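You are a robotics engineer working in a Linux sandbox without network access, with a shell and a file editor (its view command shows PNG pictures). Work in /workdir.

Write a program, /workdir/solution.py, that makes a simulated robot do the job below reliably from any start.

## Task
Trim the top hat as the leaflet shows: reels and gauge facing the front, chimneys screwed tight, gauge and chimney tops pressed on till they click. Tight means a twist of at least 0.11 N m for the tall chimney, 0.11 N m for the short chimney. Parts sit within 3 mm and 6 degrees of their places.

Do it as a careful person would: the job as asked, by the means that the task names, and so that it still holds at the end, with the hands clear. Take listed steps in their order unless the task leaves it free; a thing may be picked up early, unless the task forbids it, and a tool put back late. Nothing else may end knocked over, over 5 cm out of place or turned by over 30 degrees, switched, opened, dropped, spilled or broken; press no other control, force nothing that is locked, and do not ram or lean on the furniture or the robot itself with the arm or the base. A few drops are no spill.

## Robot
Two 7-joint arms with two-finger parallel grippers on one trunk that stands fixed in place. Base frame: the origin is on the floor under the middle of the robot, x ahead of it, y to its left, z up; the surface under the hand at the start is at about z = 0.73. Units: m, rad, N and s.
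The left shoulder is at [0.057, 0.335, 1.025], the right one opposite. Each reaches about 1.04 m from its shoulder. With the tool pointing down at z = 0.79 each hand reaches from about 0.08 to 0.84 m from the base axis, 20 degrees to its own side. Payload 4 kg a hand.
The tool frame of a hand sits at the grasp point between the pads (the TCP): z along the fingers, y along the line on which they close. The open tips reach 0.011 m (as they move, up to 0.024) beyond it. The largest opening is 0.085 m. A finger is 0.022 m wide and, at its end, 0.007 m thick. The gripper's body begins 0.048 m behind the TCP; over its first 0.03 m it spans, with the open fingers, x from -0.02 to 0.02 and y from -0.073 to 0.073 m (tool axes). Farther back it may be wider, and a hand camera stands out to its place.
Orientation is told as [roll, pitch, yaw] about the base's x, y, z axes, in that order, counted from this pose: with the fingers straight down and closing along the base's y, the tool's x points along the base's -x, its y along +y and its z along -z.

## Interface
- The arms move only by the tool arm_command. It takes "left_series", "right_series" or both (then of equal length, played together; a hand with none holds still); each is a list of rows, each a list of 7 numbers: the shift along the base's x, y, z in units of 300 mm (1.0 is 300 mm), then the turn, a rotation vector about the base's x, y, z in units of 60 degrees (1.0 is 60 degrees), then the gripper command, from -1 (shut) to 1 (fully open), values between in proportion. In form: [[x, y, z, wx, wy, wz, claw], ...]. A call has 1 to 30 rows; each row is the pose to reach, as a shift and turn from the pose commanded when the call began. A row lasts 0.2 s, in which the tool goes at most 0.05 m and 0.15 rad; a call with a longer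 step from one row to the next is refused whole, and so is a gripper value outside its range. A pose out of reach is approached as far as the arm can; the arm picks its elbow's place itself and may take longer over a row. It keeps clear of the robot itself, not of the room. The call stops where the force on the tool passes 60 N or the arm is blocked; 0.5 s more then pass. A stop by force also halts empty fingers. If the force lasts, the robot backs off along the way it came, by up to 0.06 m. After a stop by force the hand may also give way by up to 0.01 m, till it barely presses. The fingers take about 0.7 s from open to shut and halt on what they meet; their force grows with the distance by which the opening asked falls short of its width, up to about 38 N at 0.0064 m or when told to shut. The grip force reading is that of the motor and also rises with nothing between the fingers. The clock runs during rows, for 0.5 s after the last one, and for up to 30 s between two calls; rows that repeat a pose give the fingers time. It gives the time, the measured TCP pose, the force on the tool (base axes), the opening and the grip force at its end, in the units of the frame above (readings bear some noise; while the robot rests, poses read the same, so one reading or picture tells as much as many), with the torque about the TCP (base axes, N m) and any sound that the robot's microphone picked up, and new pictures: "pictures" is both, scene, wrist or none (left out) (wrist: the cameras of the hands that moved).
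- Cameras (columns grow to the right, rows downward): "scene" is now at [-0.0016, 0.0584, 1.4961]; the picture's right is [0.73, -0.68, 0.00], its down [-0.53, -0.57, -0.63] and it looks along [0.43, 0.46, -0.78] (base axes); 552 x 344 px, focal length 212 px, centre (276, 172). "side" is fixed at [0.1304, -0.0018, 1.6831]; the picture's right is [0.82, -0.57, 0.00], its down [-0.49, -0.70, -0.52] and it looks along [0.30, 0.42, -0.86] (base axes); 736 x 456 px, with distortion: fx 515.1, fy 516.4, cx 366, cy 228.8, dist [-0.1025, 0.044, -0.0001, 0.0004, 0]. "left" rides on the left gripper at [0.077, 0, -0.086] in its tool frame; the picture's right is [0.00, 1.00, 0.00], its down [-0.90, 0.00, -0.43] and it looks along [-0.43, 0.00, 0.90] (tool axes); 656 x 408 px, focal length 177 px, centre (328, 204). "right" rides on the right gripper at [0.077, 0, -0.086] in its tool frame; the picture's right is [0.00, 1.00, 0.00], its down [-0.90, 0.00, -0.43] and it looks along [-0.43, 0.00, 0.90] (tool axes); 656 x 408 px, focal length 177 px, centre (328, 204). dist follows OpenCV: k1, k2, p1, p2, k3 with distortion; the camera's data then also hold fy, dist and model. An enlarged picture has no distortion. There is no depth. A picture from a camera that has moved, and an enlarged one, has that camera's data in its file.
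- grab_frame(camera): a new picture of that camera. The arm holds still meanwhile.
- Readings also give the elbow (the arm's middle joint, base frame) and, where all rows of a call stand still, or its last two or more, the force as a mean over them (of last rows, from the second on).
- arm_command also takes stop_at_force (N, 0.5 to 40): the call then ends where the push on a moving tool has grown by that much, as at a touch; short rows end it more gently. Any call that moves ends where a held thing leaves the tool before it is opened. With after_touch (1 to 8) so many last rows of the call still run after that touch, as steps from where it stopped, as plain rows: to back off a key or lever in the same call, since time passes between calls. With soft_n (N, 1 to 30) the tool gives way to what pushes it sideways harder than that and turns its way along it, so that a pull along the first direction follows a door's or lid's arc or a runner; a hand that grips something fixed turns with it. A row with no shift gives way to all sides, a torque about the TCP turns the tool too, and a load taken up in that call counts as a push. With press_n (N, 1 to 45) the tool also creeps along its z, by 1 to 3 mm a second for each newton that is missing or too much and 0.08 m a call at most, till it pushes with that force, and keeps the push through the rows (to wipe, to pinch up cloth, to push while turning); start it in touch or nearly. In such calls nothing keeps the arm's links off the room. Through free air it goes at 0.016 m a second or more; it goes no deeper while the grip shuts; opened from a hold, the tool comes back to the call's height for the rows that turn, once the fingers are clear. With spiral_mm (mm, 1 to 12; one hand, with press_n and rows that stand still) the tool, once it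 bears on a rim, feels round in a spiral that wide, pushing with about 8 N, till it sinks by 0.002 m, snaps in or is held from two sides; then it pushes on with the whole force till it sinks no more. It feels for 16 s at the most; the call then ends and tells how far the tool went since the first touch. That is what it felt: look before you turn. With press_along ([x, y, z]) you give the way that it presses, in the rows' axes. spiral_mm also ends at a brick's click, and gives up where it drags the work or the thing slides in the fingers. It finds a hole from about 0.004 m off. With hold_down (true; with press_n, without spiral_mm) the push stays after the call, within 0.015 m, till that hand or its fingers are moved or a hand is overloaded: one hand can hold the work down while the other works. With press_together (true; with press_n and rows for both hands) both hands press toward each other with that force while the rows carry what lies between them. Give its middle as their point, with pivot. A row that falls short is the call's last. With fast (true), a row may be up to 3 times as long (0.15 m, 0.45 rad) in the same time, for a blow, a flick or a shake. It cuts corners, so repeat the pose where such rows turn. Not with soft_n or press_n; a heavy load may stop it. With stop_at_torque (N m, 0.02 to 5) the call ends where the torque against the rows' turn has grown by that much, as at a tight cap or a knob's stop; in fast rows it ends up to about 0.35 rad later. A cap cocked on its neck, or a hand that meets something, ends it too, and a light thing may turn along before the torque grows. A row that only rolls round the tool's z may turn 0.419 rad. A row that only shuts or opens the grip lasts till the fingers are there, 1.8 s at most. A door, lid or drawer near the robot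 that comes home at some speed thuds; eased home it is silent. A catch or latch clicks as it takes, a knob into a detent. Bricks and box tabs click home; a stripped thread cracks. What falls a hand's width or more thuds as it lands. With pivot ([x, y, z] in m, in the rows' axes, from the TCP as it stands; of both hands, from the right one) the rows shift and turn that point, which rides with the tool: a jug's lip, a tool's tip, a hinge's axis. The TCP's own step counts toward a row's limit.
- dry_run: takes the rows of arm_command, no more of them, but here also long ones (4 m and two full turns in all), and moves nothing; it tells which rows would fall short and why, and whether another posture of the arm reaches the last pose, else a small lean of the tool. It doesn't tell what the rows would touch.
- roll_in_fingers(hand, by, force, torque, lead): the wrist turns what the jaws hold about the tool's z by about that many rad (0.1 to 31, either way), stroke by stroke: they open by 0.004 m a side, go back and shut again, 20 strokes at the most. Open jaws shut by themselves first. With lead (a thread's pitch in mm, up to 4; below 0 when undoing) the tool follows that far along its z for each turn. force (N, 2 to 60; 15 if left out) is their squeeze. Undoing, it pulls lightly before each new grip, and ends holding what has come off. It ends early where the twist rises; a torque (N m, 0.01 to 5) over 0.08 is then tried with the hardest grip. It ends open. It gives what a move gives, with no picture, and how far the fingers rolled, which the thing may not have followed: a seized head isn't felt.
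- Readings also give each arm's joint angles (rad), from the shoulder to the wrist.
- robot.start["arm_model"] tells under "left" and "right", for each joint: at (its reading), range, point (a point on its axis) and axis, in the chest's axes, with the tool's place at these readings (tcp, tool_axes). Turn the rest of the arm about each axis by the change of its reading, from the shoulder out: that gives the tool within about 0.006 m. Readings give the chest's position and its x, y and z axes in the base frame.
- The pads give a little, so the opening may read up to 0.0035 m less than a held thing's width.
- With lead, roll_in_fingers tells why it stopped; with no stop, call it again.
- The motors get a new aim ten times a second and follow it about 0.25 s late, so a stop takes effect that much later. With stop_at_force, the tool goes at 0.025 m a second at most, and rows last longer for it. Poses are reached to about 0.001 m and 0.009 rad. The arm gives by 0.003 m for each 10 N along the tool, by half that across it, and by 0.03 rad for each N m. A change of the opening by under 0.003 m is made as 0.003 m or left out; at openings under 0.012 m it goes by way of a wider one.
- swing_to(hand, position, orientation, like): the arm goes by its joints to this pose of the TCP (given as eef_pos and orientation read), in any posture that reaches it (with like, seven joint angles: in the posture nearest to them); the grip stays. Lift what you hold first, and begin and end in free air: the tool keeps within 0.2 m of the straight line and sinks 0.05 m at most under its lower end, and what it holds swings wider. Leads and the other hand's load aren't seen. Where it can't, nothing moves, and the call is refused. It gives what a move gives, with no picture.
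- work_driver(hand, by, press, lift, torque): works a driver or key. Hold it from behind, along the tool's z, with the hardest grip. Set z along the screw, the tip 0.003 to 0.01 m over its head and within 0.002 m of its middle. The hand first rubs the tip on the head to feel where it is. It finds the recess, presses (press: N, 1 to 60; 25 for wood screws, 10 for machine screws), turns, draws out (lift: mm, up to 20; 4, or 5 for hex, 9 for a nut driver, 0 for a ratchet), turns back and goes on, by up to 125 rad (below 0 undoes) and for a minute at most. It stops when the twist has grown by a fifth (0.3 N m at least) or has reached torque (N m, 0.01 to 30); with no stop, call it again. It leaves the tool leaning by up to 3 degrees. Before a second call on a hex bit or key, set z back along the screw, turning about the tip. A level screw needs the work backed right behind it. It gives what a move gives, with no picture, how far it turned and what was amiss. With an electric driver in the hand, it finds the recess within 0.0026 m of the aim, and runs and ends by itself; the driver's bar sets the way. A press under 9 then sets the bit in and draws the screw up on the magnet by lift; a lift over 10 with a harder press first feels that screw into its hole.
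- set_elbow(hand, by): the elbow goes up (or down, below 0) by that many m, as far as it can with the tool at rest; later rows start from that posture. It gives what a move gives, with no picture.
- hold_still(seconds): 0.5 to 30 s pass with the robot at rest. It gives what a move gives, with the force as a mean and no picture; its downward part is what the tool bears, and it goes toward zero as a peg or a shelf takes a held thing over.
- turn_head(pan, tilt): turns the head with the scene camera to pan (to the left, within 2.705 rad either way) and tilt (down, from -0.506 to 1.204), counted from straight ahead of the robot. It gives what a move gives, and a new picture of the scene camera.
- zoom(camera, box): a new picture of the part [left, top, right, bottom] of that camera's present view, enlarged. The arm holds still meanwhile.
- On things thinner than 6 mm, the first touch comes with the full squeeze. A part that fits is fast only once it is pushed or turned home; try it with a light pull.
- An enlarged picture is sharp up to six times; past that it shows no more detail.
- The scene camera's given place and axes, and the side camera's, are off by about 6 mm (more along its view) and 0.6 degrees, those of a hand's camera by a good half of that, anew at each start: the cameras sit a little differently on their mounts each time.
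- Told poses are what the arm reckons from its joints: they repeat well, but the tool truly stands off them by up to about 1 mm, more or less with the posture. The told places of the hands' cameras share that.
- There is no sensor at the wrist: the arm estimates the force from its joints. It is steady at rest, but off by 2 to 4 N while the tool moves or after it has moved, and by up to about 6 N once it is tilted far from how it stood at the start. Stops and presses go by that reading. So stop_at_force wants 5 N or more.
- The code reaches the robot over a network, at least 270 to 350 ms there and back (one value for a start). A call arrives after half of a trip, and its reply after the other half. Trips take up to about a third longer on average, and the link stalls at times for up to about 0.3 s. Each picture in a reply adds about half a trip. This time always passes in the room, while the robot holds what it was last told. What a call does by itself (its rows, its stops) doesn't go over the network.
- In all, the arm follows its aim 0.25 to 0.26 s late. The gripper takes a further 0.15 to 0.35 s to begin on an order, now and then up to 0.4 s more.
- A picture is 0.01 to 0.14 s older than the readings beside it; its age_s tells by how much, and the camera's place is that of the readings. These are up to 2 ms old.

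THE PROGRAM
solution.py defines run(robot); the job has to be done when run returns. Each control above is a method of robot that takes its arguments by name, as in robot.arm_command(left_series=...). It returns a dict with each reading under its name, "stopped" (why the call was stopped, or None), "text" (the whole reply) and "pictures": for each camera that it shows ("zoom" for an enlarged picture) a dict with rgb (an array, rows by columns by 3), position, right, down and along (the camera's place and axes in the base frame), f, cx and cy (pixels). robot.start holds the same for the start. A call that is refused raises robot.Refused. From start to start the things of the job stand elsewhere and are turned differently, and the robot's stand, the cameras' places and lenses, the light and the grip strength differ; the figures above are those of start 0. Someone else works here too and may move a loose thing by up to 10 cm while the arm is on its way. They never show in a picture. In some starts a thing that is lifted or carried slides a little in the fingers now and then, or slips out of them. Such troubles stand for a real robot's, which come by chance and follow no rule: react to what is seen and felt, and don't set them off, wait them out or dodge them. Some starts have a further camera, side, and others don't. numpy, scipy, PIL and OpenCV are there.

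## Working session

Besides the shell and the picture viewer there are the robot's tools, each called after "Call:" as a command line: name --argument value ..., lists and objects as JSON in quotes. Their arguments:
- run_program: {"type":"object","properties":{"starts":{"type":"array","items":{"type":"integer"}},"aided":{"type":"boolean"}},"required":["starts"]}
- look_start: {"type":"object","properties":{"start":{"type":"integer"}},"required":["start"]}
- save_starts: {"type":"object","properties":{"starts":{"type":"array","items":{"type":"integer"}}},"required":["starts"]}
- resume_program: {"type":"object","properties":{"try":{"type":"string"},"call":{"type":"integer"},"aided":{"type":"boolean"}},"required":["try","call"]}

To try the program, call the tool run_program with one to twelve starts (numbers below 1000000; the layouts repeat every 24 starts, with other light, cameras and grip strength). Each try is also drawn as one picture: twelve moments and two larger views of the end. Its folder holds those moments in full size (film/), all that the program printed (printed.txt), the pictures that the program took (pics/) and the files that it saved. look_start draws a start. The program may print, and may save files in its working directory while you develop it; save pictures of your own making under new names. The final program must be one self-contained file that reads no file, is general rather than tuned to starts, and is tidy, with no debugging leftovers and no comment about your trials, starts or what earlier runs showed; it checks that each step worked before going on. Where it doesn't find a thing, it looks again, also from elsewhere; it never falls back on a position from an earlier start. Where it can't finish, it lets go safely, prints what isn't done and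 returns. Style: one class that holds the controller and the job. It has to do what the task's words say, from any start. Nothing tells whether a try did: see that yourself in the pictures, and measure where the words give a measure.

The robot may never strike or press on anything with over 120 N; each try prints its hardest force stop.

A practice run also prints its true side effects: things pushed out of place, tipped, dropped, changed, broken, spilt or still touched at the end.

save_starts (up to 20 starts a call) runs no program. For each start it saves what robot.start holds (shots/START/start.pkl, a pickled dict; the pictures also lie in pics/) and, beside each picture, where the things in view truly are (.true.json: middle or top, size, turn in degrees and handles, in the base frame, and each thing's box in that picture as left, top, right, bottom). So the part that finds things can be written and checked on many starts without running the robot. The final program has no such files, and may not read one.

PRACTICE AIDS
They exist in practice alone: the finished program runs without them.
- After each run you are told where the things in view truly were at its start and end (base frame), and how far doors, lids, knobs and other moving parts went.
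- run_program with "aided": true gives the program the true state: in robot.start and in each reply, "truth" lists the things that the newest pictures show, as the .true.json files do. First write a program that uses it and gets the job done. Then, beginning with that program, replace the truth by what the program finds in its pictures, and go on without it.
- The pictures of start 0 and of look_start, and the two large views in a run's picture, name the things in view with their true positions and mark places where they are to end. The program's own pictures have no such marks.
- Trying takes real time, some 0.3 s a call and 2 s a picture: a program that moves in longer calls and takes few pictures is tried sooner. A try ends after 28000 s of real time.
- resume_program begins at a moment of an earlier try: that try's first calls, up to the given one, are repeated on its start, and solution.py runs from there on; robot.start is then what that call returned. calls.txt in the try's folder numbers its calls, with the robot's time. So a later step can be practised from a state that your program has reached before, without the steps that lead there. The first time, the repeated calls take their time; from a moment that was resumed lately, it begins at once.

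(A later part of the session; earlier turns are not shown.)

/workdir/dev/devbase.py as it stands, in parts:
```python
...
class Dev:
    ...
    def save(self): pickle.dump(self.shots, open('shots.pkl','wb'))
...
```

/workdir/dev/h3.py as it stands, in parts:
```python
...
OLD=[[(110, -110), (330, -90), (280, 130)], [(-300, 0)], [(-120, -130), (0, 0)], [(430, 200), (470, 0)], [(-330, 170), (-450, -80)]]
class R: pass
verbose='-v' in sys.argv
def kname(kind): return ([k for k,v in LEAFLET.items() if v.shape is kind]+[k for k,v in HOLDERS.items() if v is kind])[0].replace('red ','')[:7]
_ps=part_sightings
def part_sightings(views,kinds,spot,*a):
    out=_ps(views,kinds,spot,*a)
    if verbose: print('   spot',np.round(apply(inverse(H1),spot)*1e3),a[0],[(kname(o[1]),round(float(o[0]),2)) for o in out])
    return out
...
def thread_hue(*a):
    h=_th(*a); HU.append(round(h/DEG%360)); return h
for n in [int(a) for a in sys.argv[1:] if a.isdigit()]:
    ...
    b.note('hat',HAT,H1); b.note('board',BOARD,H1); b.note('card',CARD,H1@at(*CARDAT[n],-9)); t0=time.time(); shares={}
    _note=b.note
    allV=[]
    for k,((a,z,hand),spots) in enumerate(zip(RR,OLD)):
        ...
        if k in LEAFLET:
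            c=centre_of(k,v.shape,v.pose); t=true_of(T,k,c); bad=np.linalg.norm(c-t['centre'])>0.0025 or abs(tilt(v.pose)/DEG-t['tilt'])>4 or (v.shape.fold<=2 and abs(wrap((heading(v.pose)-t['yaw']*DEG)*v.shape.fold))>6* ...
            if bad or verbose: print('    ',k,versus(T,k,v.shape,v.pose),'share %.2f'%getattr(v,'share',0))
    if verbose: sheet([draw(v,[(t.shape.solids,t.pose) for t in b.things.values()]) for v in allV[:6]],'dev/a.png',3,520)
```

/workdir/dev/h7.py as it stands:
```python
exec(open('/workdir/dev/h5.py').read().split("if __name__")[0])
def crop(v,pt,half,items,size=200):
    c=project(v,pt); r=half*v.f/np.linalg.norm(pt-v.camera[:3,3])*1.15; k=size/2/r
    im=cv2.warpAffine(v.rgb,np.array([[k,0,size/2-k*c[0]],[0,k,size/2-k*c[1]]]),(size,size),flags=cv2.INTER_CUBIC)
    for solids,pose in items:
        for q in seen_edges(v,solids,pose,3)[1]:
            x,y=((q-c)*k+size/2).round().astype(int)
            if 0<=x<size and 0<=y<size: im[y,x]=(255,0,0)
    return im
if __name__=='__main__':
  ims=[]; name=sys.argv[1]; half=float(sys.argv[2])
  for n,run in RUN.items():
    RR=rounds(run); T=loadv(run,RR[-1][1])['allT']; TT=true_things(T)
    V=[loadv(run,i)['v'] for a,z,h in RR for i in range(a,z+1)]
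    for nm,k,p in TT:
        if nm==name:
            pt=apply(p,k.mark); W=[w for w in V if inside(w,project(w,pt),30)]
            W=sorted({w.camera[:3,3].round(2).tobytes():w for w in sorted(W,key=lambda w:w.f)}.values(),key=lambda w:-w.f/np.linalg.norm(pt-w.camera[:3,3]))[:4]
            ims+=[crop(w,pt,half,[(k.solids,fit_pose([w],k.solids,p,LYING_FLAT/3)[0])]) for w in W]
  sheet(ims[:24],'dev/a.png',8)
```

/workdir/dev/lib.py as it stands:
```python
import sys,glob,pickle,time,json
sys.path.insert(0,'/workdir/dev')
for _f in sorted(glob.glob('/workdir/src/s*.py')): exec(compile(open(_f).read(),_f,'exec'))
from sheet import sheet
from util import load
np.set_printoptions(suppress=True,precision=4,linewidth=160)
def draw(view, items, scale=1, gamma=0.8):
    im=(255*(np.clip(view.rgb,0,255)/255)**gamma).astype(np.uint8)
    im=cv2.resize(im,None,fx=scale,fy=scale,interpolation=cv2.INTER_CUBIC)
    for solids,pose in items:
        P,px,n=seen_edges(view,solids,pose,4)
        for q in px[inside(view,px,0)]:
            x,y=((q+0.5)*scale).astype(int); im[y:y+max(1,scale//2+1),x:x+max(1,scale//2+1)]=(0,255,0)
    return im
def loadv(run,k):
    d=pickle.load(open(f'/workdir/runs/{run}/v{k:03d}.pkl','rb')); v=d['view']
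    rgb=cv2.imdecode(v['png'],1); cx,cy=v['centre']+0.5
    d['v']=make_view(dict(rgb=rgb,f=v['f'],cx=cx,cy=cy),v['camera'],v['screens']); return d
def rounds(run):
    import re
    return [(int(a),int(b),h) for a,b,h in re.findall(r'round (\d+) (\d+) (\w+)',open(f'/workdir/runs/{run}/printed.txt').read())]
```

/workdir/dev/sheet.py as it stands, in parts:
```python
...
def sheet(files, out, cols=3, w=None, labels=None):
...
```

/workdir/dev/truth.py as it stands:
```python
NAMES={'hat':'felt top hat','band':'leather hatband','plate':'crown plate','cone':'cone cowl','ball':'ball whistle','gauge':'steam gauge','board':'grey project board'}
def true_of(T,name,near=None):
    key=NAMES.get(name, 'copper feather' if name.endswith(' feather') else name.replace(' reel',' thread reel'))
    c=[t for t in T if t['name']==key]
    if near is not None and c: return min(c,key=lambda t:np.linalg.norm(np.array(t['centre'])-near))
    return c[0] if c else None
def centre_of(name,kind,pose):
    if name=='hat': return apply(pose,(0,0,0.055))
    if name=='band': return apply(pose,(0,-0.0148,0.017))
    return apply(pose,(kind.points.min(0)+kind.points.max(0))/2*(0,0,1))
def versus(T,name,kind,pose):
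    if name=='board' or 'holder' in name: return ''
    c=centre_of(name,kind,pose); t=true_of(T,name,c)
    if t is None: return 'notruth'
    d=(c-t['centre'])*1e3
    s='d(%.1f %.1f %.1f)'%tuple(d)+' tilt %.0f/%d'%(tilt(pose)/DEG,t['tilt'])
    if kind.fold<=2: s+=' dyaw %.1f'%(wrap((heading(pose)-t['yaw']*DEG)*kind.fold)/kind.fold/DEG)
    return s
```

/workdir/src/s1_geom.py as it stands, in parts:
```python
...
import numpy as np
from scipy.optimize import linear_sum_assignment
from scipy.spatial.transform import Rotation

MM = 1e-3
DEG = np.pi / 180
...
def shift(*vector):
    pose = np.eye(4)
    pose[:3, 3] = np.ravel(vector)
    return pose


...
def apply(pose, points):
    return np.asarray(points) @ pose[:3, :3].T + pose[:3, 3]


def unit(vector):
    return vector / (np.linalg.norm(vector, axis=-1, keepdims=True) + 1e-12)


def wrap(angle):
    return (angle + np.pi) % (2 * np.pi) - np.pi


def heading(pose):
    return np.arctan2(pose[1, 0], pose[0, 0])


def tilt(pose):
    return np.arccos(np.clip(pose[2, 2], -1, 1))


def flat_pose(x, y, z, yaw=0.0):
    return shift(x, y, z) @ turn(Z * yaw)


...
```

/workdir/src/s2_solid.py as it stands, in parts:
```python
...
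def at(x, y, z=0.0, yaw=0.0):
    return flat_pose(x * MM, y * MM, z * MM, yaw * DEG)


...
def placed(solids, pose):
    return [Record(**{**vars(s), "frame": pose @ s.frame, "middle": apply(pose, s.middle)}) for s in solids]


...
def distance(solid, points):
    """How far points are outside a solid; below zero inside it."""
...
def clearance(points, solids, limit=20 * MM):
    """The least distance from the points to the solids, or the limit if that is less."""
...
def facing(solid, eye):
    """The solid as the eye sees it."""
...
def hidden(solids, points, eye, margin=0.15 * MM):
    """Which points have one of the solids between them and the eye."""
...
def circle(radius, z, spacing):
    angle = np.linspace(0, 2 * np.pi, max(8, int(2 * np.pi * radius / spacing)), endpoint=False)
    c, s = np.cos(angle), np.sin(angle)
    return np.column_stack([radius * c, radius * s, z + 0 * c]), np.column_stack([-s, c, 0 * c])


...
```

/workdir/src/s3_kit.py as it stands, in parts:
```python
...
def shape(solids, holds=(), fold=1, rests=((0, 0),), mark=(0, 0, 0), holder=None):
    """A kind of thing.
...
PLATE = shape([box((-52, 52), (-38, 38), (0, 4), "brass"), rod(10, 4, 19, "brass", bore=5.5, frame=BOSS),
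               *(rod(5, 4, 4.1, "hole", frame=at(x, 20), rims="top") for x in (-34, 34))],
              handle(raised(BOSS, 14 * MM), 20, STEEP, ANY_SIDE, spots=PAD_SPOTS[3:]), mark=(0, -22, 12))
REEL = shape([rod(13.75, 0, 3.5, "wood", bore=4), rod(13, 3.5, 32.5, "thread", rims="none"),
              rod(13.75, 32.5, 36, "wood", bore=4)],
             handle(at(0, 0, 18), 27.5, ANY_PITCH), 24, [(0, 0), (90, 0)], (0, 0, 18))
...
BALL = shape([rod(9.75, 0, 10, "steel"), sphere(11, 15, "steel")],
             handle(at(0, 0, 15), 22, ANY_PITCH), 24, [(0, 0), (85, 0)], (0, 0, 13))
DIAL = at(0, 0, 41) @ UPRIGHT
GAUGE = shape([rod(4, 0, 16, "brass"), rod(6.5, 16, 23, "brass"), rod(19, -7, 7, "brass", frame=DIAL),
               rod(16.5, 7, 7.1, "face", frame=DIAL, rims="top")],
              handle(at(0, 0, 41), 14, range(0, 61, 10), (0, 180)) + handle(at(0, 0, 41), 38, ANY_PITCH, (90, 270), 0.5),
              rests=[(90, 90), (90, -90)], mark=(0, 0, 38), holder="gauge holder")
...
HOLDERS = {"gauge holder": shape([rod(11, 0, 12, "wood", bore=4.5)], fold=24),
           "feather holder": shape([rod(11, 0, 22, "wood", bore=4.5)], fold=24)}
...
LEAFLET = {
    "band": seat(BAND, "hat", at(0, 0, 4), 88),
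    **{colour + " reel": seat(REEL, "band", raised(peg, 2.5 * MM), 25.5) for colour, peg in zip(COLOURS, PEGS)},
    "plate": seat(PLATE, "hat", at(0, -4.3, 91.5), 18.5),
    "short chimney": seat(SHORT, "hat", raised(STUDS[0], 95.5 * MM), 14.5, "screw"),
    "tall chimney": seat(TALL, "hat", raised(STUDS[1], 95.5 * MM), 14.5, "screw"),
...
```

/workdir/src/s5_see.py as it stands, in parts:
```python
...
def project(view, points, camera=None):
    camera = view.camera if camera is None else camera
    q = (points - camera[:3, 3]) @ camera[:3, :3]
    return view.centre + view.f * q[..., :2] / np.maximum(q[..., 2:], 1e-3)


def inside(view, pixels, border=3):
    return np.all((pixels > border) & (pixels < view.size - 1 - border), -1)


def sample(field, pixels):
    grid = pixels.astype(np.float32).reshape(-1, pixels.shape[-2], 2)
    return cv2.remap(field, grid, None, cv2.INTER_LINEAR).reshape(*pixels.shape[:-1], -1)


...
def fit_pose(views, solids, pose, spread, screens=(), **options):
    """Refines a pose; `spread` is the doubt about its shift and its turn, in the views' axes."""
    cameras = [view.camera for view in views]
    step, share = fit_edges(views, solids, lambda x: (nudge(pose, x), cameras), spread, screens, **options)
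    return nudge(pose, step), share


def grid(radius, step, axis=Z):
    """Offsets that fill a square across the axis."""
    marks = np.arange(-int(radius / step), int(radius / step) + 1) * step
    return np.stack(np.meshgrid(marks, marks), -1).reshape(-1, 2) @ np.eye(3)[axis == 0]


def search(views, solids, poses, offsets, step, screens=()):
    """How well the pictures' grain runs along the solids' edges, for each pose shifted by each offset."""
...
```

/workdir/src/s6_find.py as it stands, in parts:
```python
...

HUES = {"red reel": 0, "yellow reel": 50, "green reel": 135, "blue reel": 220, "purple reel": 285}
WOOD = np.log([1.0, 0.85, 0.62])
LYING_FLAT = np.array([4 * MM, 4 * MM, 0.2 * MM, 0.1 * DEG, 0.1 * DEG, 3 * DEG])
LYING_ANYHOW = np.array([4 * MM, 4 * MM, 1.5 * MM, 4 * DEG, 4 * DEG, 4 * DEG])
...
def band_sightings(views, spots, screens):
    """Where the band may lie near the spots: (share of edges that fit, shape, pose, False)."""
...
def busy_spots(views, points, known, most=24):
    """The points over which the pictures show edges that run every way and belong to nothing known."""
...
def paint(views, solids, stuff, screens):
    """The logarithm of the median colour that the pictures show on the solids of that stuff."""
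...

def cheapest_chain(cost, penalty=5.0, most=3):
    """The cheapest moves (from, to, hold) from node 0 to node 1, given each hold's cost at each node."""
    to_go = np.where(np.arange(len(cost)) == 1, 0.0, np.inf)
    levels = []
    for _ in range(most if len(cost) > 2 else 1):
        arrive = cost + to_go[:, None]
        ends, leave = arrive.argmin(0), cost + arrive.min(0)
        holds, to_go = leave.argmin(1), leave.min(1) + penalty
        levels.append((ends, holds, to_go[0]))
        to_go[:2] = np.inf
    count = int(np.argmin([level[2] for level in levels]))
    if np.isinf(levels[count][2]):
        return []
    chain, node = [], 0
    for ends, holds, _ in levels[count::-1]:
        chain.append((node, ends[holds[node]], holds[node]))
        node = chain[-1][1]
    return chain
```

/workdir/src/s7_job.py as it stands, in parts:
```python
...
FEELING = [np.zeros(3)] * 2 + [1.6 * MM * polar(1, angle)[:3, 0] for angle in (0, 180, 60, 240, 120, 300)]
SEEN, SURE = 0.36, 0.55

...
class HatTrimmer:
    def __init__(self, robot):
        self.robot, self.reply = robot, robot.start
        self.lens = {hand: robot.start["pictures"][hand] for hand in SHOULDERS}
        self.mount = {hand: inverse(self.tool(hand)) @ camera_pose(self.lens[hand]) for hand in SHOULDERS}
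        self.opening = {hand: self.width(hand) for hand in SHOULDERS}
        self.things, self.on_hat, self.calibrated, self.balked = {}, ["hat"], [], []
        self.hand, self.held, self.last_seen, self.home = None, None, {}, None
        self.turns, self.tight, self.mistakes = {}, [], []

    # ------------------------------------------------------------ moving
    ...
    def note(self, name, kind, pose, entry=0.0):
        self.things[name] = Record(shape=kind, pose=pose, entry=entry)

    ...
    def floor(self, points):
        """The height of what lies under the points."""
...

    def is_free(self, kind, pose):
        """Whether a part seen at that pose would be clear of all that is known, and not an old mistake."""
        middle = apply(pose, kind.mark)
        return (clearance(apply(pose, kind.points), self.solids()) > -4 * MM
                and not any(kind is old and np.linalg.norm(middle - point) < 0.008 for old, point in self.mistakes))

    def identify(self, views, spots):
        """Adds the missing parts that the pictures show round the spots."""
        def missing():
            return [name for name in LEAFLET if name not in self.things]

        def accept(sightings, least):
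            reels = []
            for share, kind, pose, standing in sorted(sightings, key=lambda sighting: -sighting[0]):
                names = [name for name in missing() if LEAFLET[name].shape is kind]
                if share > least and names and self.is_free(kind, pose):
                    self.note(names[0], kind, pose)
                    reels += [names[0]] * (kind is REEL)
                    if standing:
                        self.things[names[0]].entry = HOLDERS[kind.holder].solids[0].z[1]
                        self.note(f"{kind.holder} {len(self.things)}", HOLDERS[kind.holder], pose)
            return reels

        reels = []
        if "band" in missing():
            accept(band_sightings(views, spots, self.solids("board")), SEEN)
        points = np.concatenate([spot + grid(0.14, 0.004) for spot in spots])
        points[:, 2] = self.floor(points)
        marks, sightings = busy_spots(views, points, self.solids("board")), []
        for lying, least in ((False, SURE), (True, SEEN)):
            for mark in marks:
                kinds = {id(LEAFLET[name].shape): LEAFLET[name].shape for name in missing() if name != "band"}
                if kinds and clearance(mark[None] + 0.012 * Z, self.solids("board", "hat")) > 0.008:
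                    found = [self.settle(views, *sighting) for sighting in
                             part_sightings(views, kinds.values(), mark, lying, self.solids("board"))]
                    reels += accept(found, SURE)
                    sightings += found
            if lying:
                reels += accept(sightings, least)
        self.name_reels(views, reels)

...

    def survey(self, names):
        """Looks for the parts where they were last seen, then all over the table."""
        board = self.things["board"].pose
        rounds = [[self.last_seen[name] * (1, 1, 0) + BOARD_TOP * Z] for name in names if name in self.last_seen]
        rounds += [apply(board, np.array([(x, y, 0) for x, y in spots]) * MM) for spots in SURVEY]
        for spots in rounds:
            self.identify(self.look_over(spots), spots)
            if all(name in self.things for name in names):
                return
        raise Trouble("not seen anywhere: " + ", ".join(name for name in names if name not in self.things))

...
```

View /workdir/dev/a.png

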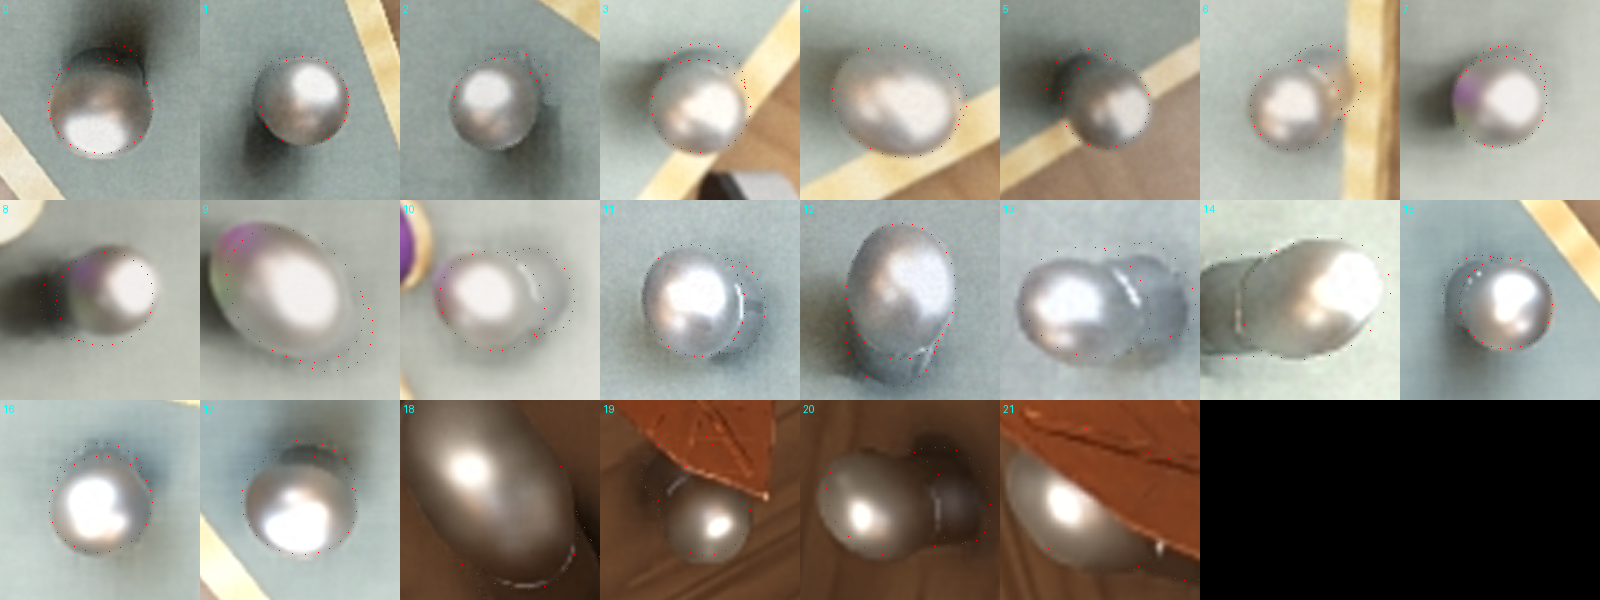

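```bash
cd /workdir; python3 - <<'EOF'
p='src/s6_find.py'; s=open(p).read()
s=s.replace('WOOD = np.log([1.0, 0.85, 0.62])\n','')
a=s.index("def part_sightings("); b=s.index("def cheapest_chain(")
s=s[:a]+'''def paint(view, points, normals, screens):
    """The colours that a picture shows at those points of a surface that face its camera."""
    eye, pixels = view.camera[:3, 3], project(view, points)
    shown = (inside(view, pixels) & (np.sum(unit(eye - points) * normals, 1) > 0.2)
             & ~hidden([*screens, *view.screens], points, eye, -1.5 * MM))
    return sample(view.rgb, pixels[:, None])[shown, 0].astype(float)


def tint(views, pose, points, normals, screens):
    """The median chroma of a part's surface as a complex number (its angle is the hue); None if unseen."""
    colours = np.concatenate([paint(view, apply(pose, points), normals @ pose[:3, :3].T, screens) for view in views])
    if len(colours) < 5:
        return None
    return np.median(np.log(colours + 10), 0) @ np.exp(2j * np.pi / 3 * np.arange(3))


def thread_hue(views, pose, screens):
    points = np.concatenate([circle(13 * MM, z * MM, 3 * MM)[0] for z in (9, 13, 17, 21, 25)])
    chroma = tint(views, pose, points, unit(points * (1, 1, 0)), screens + placed(REEL.solids[::2], pose))
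    return None if chroma is None else np.angle(chroma)


def face_forward(views, pose, screens):
    """The gauge's pose, turned about if that puts its pale face, not its brass back, where the model has it."""
    disc = apply(DIAL, circle(9 * MM, 7 * MM, 2 * MM)[0])
    poses = [pose, pose @ at(0, 0, 0, 180)]
    tints = [tint(views, side, disc, np.tile(-Y, (len(disc), 1)), screens) for side in poses]
    return poses[np.argmin([0.55 if chroma is None else abs(chroma) for chroma in tints])]


def gleams(views, pose, screens):
    """Whether the pictures show the white highlight of polished steel where the ball would be."""
    ball, votes = placed(BALL.solids, pose)[1], []
    for view in views:
        frame = facing(ball, view.camera[:3, 3]).frame
        core, rim = (paint(view, apply(frame, points), frame[:3, 2], screens) for points in
                     (np.concatenate([circle(r * MM, 0, MM)[0] for r in (1.5, 3, 4.5, 6)]), circle(12 * MM, 0, 2 * MM)[0]))
        if len(core) > 70 and len(rim) > 20:
            white = core[core.min(1).argmax()]
            votes.append(white.min() > max(np.percentile(rim.min(1), 75) + 15, 0.78 * white.max()))
    return sum(votes) > len(votes) / 2


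def evidence(views, kind, pose, share, screens):
    """The share of a part's edges that fit; the ball mirrors its surroundings, so its gleam counts too."""
    if kind is BALL:
        return share + 0.2 if gleams(views, pose, screens) else 0.0
    return share


def views_of(views, point):
    """From each place of the camera the picture that shows a point best."""
    views = [view for view in views if inside(view, project(view, point), 20)]
    views = sorted(views, key=lambda view: -np.linalg.norm(project(view, point) / view.size - 0.5))
    return list({view.camera[:3, 3].round(2).tobytes(): view for view in views}.values())


def part_sightings(views, kinds, spot, lying, screens):
    """The best fits of the kinds at a spot: (evidence, shape, pose, whether in a holder)."""
    views = views_of(views, spot + 0.01 * Z)
    screens = [solid for solid in screens if np.linalg.norm(solid.middle - spot) < solid.size + 0.12]
    offsets, found = grid(0.022 if lying else 0.016, 0.002), []
    for kind in kinds if views else ():
        ways = [(rest, kind.solids) for rest in kind.rests if (tilt(rest) > DEG) == lying]
        if kind.holder and not lying:
            ways = [(np.eye(4), HOLDERS[kind.holder].solids + kind.solids)]
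        for rest, solids in ways:
            count = 1 if kind.fold > 2 and not lying else 48 if kind is PLATE else 24
            poses = [shift(spot) @ at(0, 0, 0, 360 * k / count) @ rest for k in range(count)]
            scores = search(views, solids, poses, offsets, 0.002, screens)
            which, where = np.unravel_index(scores.argmax(), scores.shape)
            found.append((scores.max() + 0.1 * (kind is BALL), kind, solids, shift(offsets[where]) @ poses[which]))
    sightings = []
    for score, kind, solids, pose in sorted(found, key=lambda entry: -entry[0])[:4]:
        if score > 0.15:
            spread = LYING_ANYHOW * (1, 1, 2, 1, 1, 1.5) if lying or kind is PLATE else LYING_FLAT * (1, 1, 1, 1, 1, 3)
            pose, share = fit_pose(views, solids, pose, spread, screens)
            pose = face_forward(views, pose, screens) if kind is GAUGE else pose
            sightings.append((evidence(views, kind, pose, share, screens), kind, pose, solids is not kind.solids))
    return sightings


'''+s[b:]
open(p,'w').write(s)

p='src/s7_job.py'; s=open(p).read()
a=s.index("    def is_free("); b=s.index("    def survey(")
s=s[:a]+'''    def is_free(self, kind, pose):
        """Whether a part seen at that pose would be clear of all that is known, and not an old mistake."""
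        middle, core = apply(pose, kind.mark), [solid.middle for solid in placed(kind.solids, pose) if not solid.bore]
        return (clearance(apply(pose, kind.points), self.solids()) > -4 * MM
                and clearance(np.array(core or [middle]), self.solids("board", "hat")) > 3 * MM
                and not any(kind is old and np.linalg.norm(middle - point) < 0.008 for old, point in self.mistakes))

    def missing(self, kind=None):
        return [name for name, place in LEAFLET.items()
                if name not in self.things and (kind is None or place.shape is kind)]

    def accept(self, views, sightings, least):
        """Adds missing parts from the best of the sightings; tells whether there were any."""
        count = len(self.things)
        for share, kind, pose, standing in sorted(sightings, key=lambda sighting: -sighting[0]):
            names = self.missing(kind)
            if share > least and names and self.is_free(kind, pose):
                if kind is REEL:
                    hue = thread_hue(views, pose, self.solids("board"))
                    names = [name for name in names if hue is not None and abs(wrap(hue - HUES[name] * DEG)) < 27 * DEG]
                for name in names[:1]:
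                    self.note(name, kind, pose, HOLDERS[kind.holder].solids[0].z[1] if standing else 0.0)
                    if standing:
                        self.note(f"{kind.holder} {next(self.serial)}", HOLDERS[kind.holder], pose)
        return len(self.things) > count

    def identify(self, views, spots):
        """Adds the missing parts that the pictures show round the spots: standing ones first, sure ones first."""
        if "band" in self.missing():
            self.accept(views, band_sightings(views, spots, self.solids("board")), SEEN)
        points = np.concatenate([spot + grid(0.15, 0.004) for spot in spots])
        points[:, 2] = self.floor(points)
        points = points[np.min([distance(solid, points + 0.012 * Z) for solid in self.solids("board")], 0) > 0.005]
        sightings = []
        for lying, most in ((False, 24), (False, 12), (True, 8)):
            for mark in busy_spots(views, points, self.solids("board"), most):
                kinds = {id(LEAFLET[name].shape): LEAFLET[name].shape for name in self.missing() if name != "band"}
                if kinds and clearance(mark[None] + 0.012 * Z, self.solids("board", "hat")) > 0.006:
                    found = [self.settle(views, *sighting) for sighting in
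                             part_sightings(views, kinds.values(), mark, lying, self.solids("board"))]
                    self.accept(views, found, SURE)
                    sightings += found
        self.accept(views, sightings, LIKELY)

    def settle(self, views, share, kind, pose, standing):
        """A sighting, with its pose set flat on what lies under it if it is nearly so."""
        flat = flat_pose(*pose[:2, 3], self.floor(pose[None, :3, 3])[0], heading(pose))
        if tilt(pose) < 2.5 * DEG and abs(flat[2, 3] - pose[2, 3]) < 4 * MM:
            pose = flat
        return share, kind, pose, standing

'''+s[b:]
s=s.replace("SEEN, SURE = 0.36, 0.55","SEEN, LIKELY, SURE = 0.36, 0.44, 0.55")
s=s.replace("        self.turns, self.tight, self.mistakes = {}, [], []\n","        self.turns, self.tight, self.mistakes, self.serial = {}, [], [], itertools.count()\n")
open(p,'w').write(s)
p='src/s1_geom.py'; s=open(p).read()
s=s.replace("from scipy.optimize import linear_sum_assignment\n","")
open(p,'w').write(s)
p='dev/h3.py'; s=open(p).read()
s=s.replace("HU.append(round(h/DEG%360)); return h","HU.append(-1 if h is None else round(h/DEG%360)); return h")
s=s.replace("    _note=b.note\n","""    _acc=b.accept
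    def acc(views,sight,least):
        old=set(b.things); r=_acc(views,sight,least)
        for k in set(b.things)-old: b.things[k].share=max(s[0] for s in sight if s[2] is b.things[k].pose)
        return r
    b.accept=acc
""")
s=s.replace("np.linalg.norm(c-t['centre'])>0.0025","np.linalg.norm(c-t['centre'])>0.004 or v.share<0.52")
open(p,'w').write(s)
EOF
export OMP_NUM_THREADS=1; python3 dev/h3.py 1 3 4 5 > /tmp/o1 & python3 dev/h3.py 6 9 11 > /tmp/o2; wait; cat /tmp/o1 /tmp/o2
```

```text
Traceback (most recent call last):
  File "/workdir/dev/h3.py", line 29, in <module>
    b.identify(V,apply(H1,np.array([(x,y,0) for x,y in spots])*MM))
    ~~~~~~~~~~^^^^^^^^^^^^^^^^^^^^^^^^^^^^^^^^^^^^^^^^^^^^^^^^^^^^^
  File "/workdir/src/s7_job.py", line 311, in identify
    self.accept(views, found, SURE)
    ~~~~~~~~~~~^^^^^^^^^^^^^^^^^^^^
  File "/workdir/dev/h3.py", line 22, in acc
    old=set(b.things); r=_acc(views,sight,least)
                         ~~~~^^^^^^^^^^^^^^^^^^^
  File "/workdir/src/s7_job.py", line 287, in accept
    if share > least and names and self.is_free(kind, pose):
                                   ~~~~~~~~~~~~^^^^^^^^^^^^
  File "/workdir/src/s7_job.py", line 273, in is_free
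    middle, core = apply(pose, kind.mark), [solid.middle for solid in placed(kind.solids, pose) if not solid.bore]
                                                                                                       ^^^^^^^^^^
AttributeError: 'types.SimpleNamespace' object has no attribute 'bore'
Traceback (most recent call last):
  File "/workdir/dev/h3.py", line 29, in <module>
    b.identify(V,apply(H1,np.array([(x,y,0) for x,y in spots])*MM))
    ~~~~~~~~~~^^^^^^^^^^^^^^^^^^^^^^^^^^^^^^^^^^^^^^^^^^^^^^^^^^^^^
  File "/workdir/src/s7_job.py", line 311, in identify
    self.accept(views, found, SURE)
    ~~~~~~~~~~~^^^^^^^^^^^^^^^^^^^^
  File "/workdir/dev/h3.py", line 22, in acc
    old=set(b.things); r=_acc(views,sight,least)
                         ~~~~^^^^^^^^^^^^^^^^^^^
  File "/workdir/src/s7_job.py", line 287, in accept
    if share > least and names and self.is_free(kind, pose):
                                   ~~~~~~~~~~~~^^^^^^^^^^^^
  File "/workdir/src/s7_job.py", line 273, in is_free
    middle, core = apply(pose, kind.mark), [solid.middle for solid in placed(kind.solids, pose) if not solid.bore]
                                                                                                       ^^^^^^^^^^
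AttributeError: 'types.SimpleNamespace' object has no attribute 'bore'
```

```bash
cd /workdir; python3 - <<'EOF'
p='src/s7_job.py'; s=open(p).read()
s=s.replace("        middle, core = apply(pose, kind.mark), [solid.middle for solid in placed(kind.solids, pose) if not solid.bore]\n","        middle = apply(pose, kind.mark)\n")
s=s.replace('clearance(np.array(core or [middle]), self.solids("board", "hat")) > 3 * MM','clearance(middle[None], self.solids("board", "hat")) > 5 * MM')
open(p,'w').write(s)
EOF
export OMP_NUM_THREADS=1; python3 dev/h3.py 1 3 4 5 > /tmp/o1 & python3 dev/h3.py 6 9 11 > /tmp/o2; wait; cat /tmp/o1 /tmp/o2
```

```text
== 1 rounds 5 37s missing ['yellow reel', 'green reel'] hues [2, 99, 99, 219, 297] holders 3
     left feather d(2.3 -0.4 0.1) tilt 0/0 dyaw 3.9 share 0.69
     ball d(-199.7 172.9 -9.9) tilt 84/0 share 0.53
== 3 rounds 2 31s missing [] hues [2, 53, 130, 219, 289] holders 3
     right feather d(-1.4 -0.5 -0.1) tilt 0/0 dyaw -13.9 share 0.56
     cone d(13.3 198.1 8.9) tilt 0/0 share 0.53
== 4 rounds 5 97s missing ['yellow reel', 'left feather'] hues [-1, -1, -1, -1, 3, 118, 222, 298] holders 2
     right feather d(7.5 -3.7 -0.1) tilt 0/0 dyaw -2.3 share 0.47
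     tall chimney d(1.8 -0.7 -0.1) tilt 0/0 share 0.45
     ball d(421.7 551.9 -1.4) tilt 85/0 share 0.49
== 5 rounds 2 25s missing [] hues [55, 142, 221, 278, 357] holders 3
     left feather d(0.6 0.5 -0.1) tilt 0/0 dyaw -14.4 share 0.56
     plate d(6.0 -5.2 -6.3) tilt 3/5 dyaw 0.8 share 0.58
     ball d(17.5 -210.7 -1.8) tilt 85/0 share 0.56
== 6 rounds 5 41s missing ['green reel'] hues [8, 36, 52, 93, 93, 236, 301, 323, 323, 323, 323, 323, 323, 323, 323] holders 3
     ball d(5.6 -82.3 -1.3) tilt 85/0 share 0.50
     cone d(42.7 730.2 9.2) tilt 58/58 share 0.50
== 9 rounds 2 28s missing [] hues [2, 53, 112, 226, 296] holders 3
     ball d(332.6 198.4 -9.0) tilt 0/0 share 0.56
     cone d(-424.1 583.1 11.4) tilt 58/0 share 0.50
== 11 rounds 5 52s missing ['green reel', 'blue reel'] hues [0, 33, 33, 46, 104, 104, 104, 104, 307] holders 2
     right feather d(2.7 -0.2 -0.1) tilt 0/0 dyaw -3.2 share 0.59
     short chimney d(-128.6 4.0 9.9) tilt 0/91 share 0.53
     gauge d(2.9 0.5 -2.7) tilt 92/90 dyaw -3.4 share 0.50
     ball d(13.8 -3.8 0.0) tilt 0/0 share 0.49
     purple reel d(-1.0 1.0 -0.1) tilt 0/0 share 0.49
```

```bash
cd /workdir; python3 - <<'EOF'
p='src/s6_find.py'; s=open(p).read()
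s=s.replace('HUES = {"red reel": 0, "yellow reel": 50, "green reel": 135, "blue reel": 220, "purple reel": 285}','HUES = {"red reel": 2, "yellow reel": 48, "green reel": 115, "blue reel": 224, "purple reel": 297}')
open(p,'w').write(s)
p='src/s7_job.py'; s=open(p).read()
s=s.replace('''                    names = [name for name in names if hue is not None and abs(wrap(hue - HUES[name] * DEG)) < 27 * DEG]''','''                    names = [name for name in names if name == reel_name(hue)]''')
open(p,'w').write(s)
p='src/s6_find.py'; s=open(p).read()
s=s.replace('''def face_forward(''','''def reel_name(hue):
    return None if hue is None else min(HUES, key=lambda name: abs(wrap(hue - HUES[name] * DEG)))


def face_forward(''')
open(p,'w').write(s)
p='dev/h3.py'; s=open(p).read()
s=s.replace("class R: pass","class R: pass\nexec('def crop'+open('/workdir/dev/h7.py').read().split('def crop')[1].split('if __name__')[0]); IMS=[]; LAB=[]")
s=s.replace("b.things[k].share=max(","b.things[k].V=views; b.things[k].share=max(")
s=s.replace("            if bad or verbose: print(","""            if np.linalg.norm(c-t['centre'])>0.005:
                for w in views_of(v.V,c)[:2]: IMS.append(crop(w,c,.04,[(v.shape.solids,v.pose)])); LAB.append(f'{n} false {k}')
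                c=np.array(t['centre'])
                for w in views_of(allV,c)[:2]: IMS.append(crop(w,c,.04,[])); LAB.append(f'{n} true {k}')
            if bad or verbose: print(""")
s+="if IMS: sheet(IMS,'/tmp/b%s.png'%sys.argv[1],8,None,LAB)\n"
open(p,'w').write(s)
EOF
cat > dev/h3.sh <<'EOF'
export OMP_NUM_THREADS=1; cd /workdir; rm -f /tmp/b?.png; python3 dev/h3.py 1 3 4 5 > /tmp/o1 & python3 dev/h3.py 6 9 11 > /tmp/o2; wait; cat /tmp/o1 /tmp/o2
python3 -c "
import glob,numpy as np
from PIL import Image
I=[np.array(Image.open(f)) for f in sorted(glob.glob('/tmp/b?.png'))]
if I: Image.fromarray(np.concatenate(I)).save('dev/a.png')"
EOF
sh dev/h3.sh
```

```text
== 1 rounds 5 37s missing ['yellow reel'] hues [2, 99, 219, 297] holders 3
     left feather d(2.3 -0.4 0.1) tilt 0/0 dyaw 3.9 share 0.69
     ball d(-199.7 172.9 -9.9) tilt 84/0 share 0.53
== 3 rounds 2 31s missing [] hues [2, 53, 130, 219, 289] holders 3
     right feather d(-1.4 -0.5 -0.1) tilt 0/0 dyaw -13.9 share 0.56
     cone d(13.3 198.1 8.9) tilt 0/0 share 0.53
== 4 rounds 5 92s missing ['yellow reel', 'left feather'] hues [-1, -1, -1, -1, 3, 118, 222, 298] holders 2
     right feather d(7.5 -3.7 -0.1) tilt 0/0 dyaw -2.3 share 0.47
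     tall chimney d(1.8 -0.7 -0.1) tilt 0/0 share 0.45
     ball d(421.7 551.9 -1.4) tilt 85/0 share 0.49
== 5 rounds 2 24s missing [] hues [55, 142, 221, 278, 357] holders 3
     left feather d(0.6 0.5 -0.1) tilt 0/0 dyaw -14.4 share 0.56
     plate d(6.0 -5.2 -6.3) tilt 3/5 dyaw 0.8 share 0.58
     ball d(17.5 -210.7 -1.8) tilt 85/0 share 0.56
== 6 rounds 2 28s missing [] hues [8, 52, 93, 236, 323] holders 3
     ball d(5.6 -82.3 -1.3) tilt 85/0 share 0.50
     cone d(42.7 730.2 9.2) tilt 58/58 share 0.50
== 9 rounds 2 29s missing [] hues [2, 53, 112, 226, 296] holders 3
     ball d(332.6 198.4 -9.0) tilt 0/0 share 0.56
     cone d(-424.1 583.1 11.4) tilt 58/0 share 0.50
== 11 rounds 5 50s missing ['blue reel'] hues [0, 33, 33, 53, 104, 307] holders 2
     right feather d(2.7 -0.2 -0.1) tilt 0/0 dyaw -3.2 share 0.59
     gauge d(2.9 0.5 -2.7) tilt 92/90 dyaw -3.4 share 0.50
     ball d(13.8 -3.8 0.0) tilt 0/0 share 0.49
     purple reel d(-1.0 1.0 -0.1) tilt 0/0 share 0.49
     yellow reel d(1.3 2.6 -0.1) tilt 0/0 share 0.48
```

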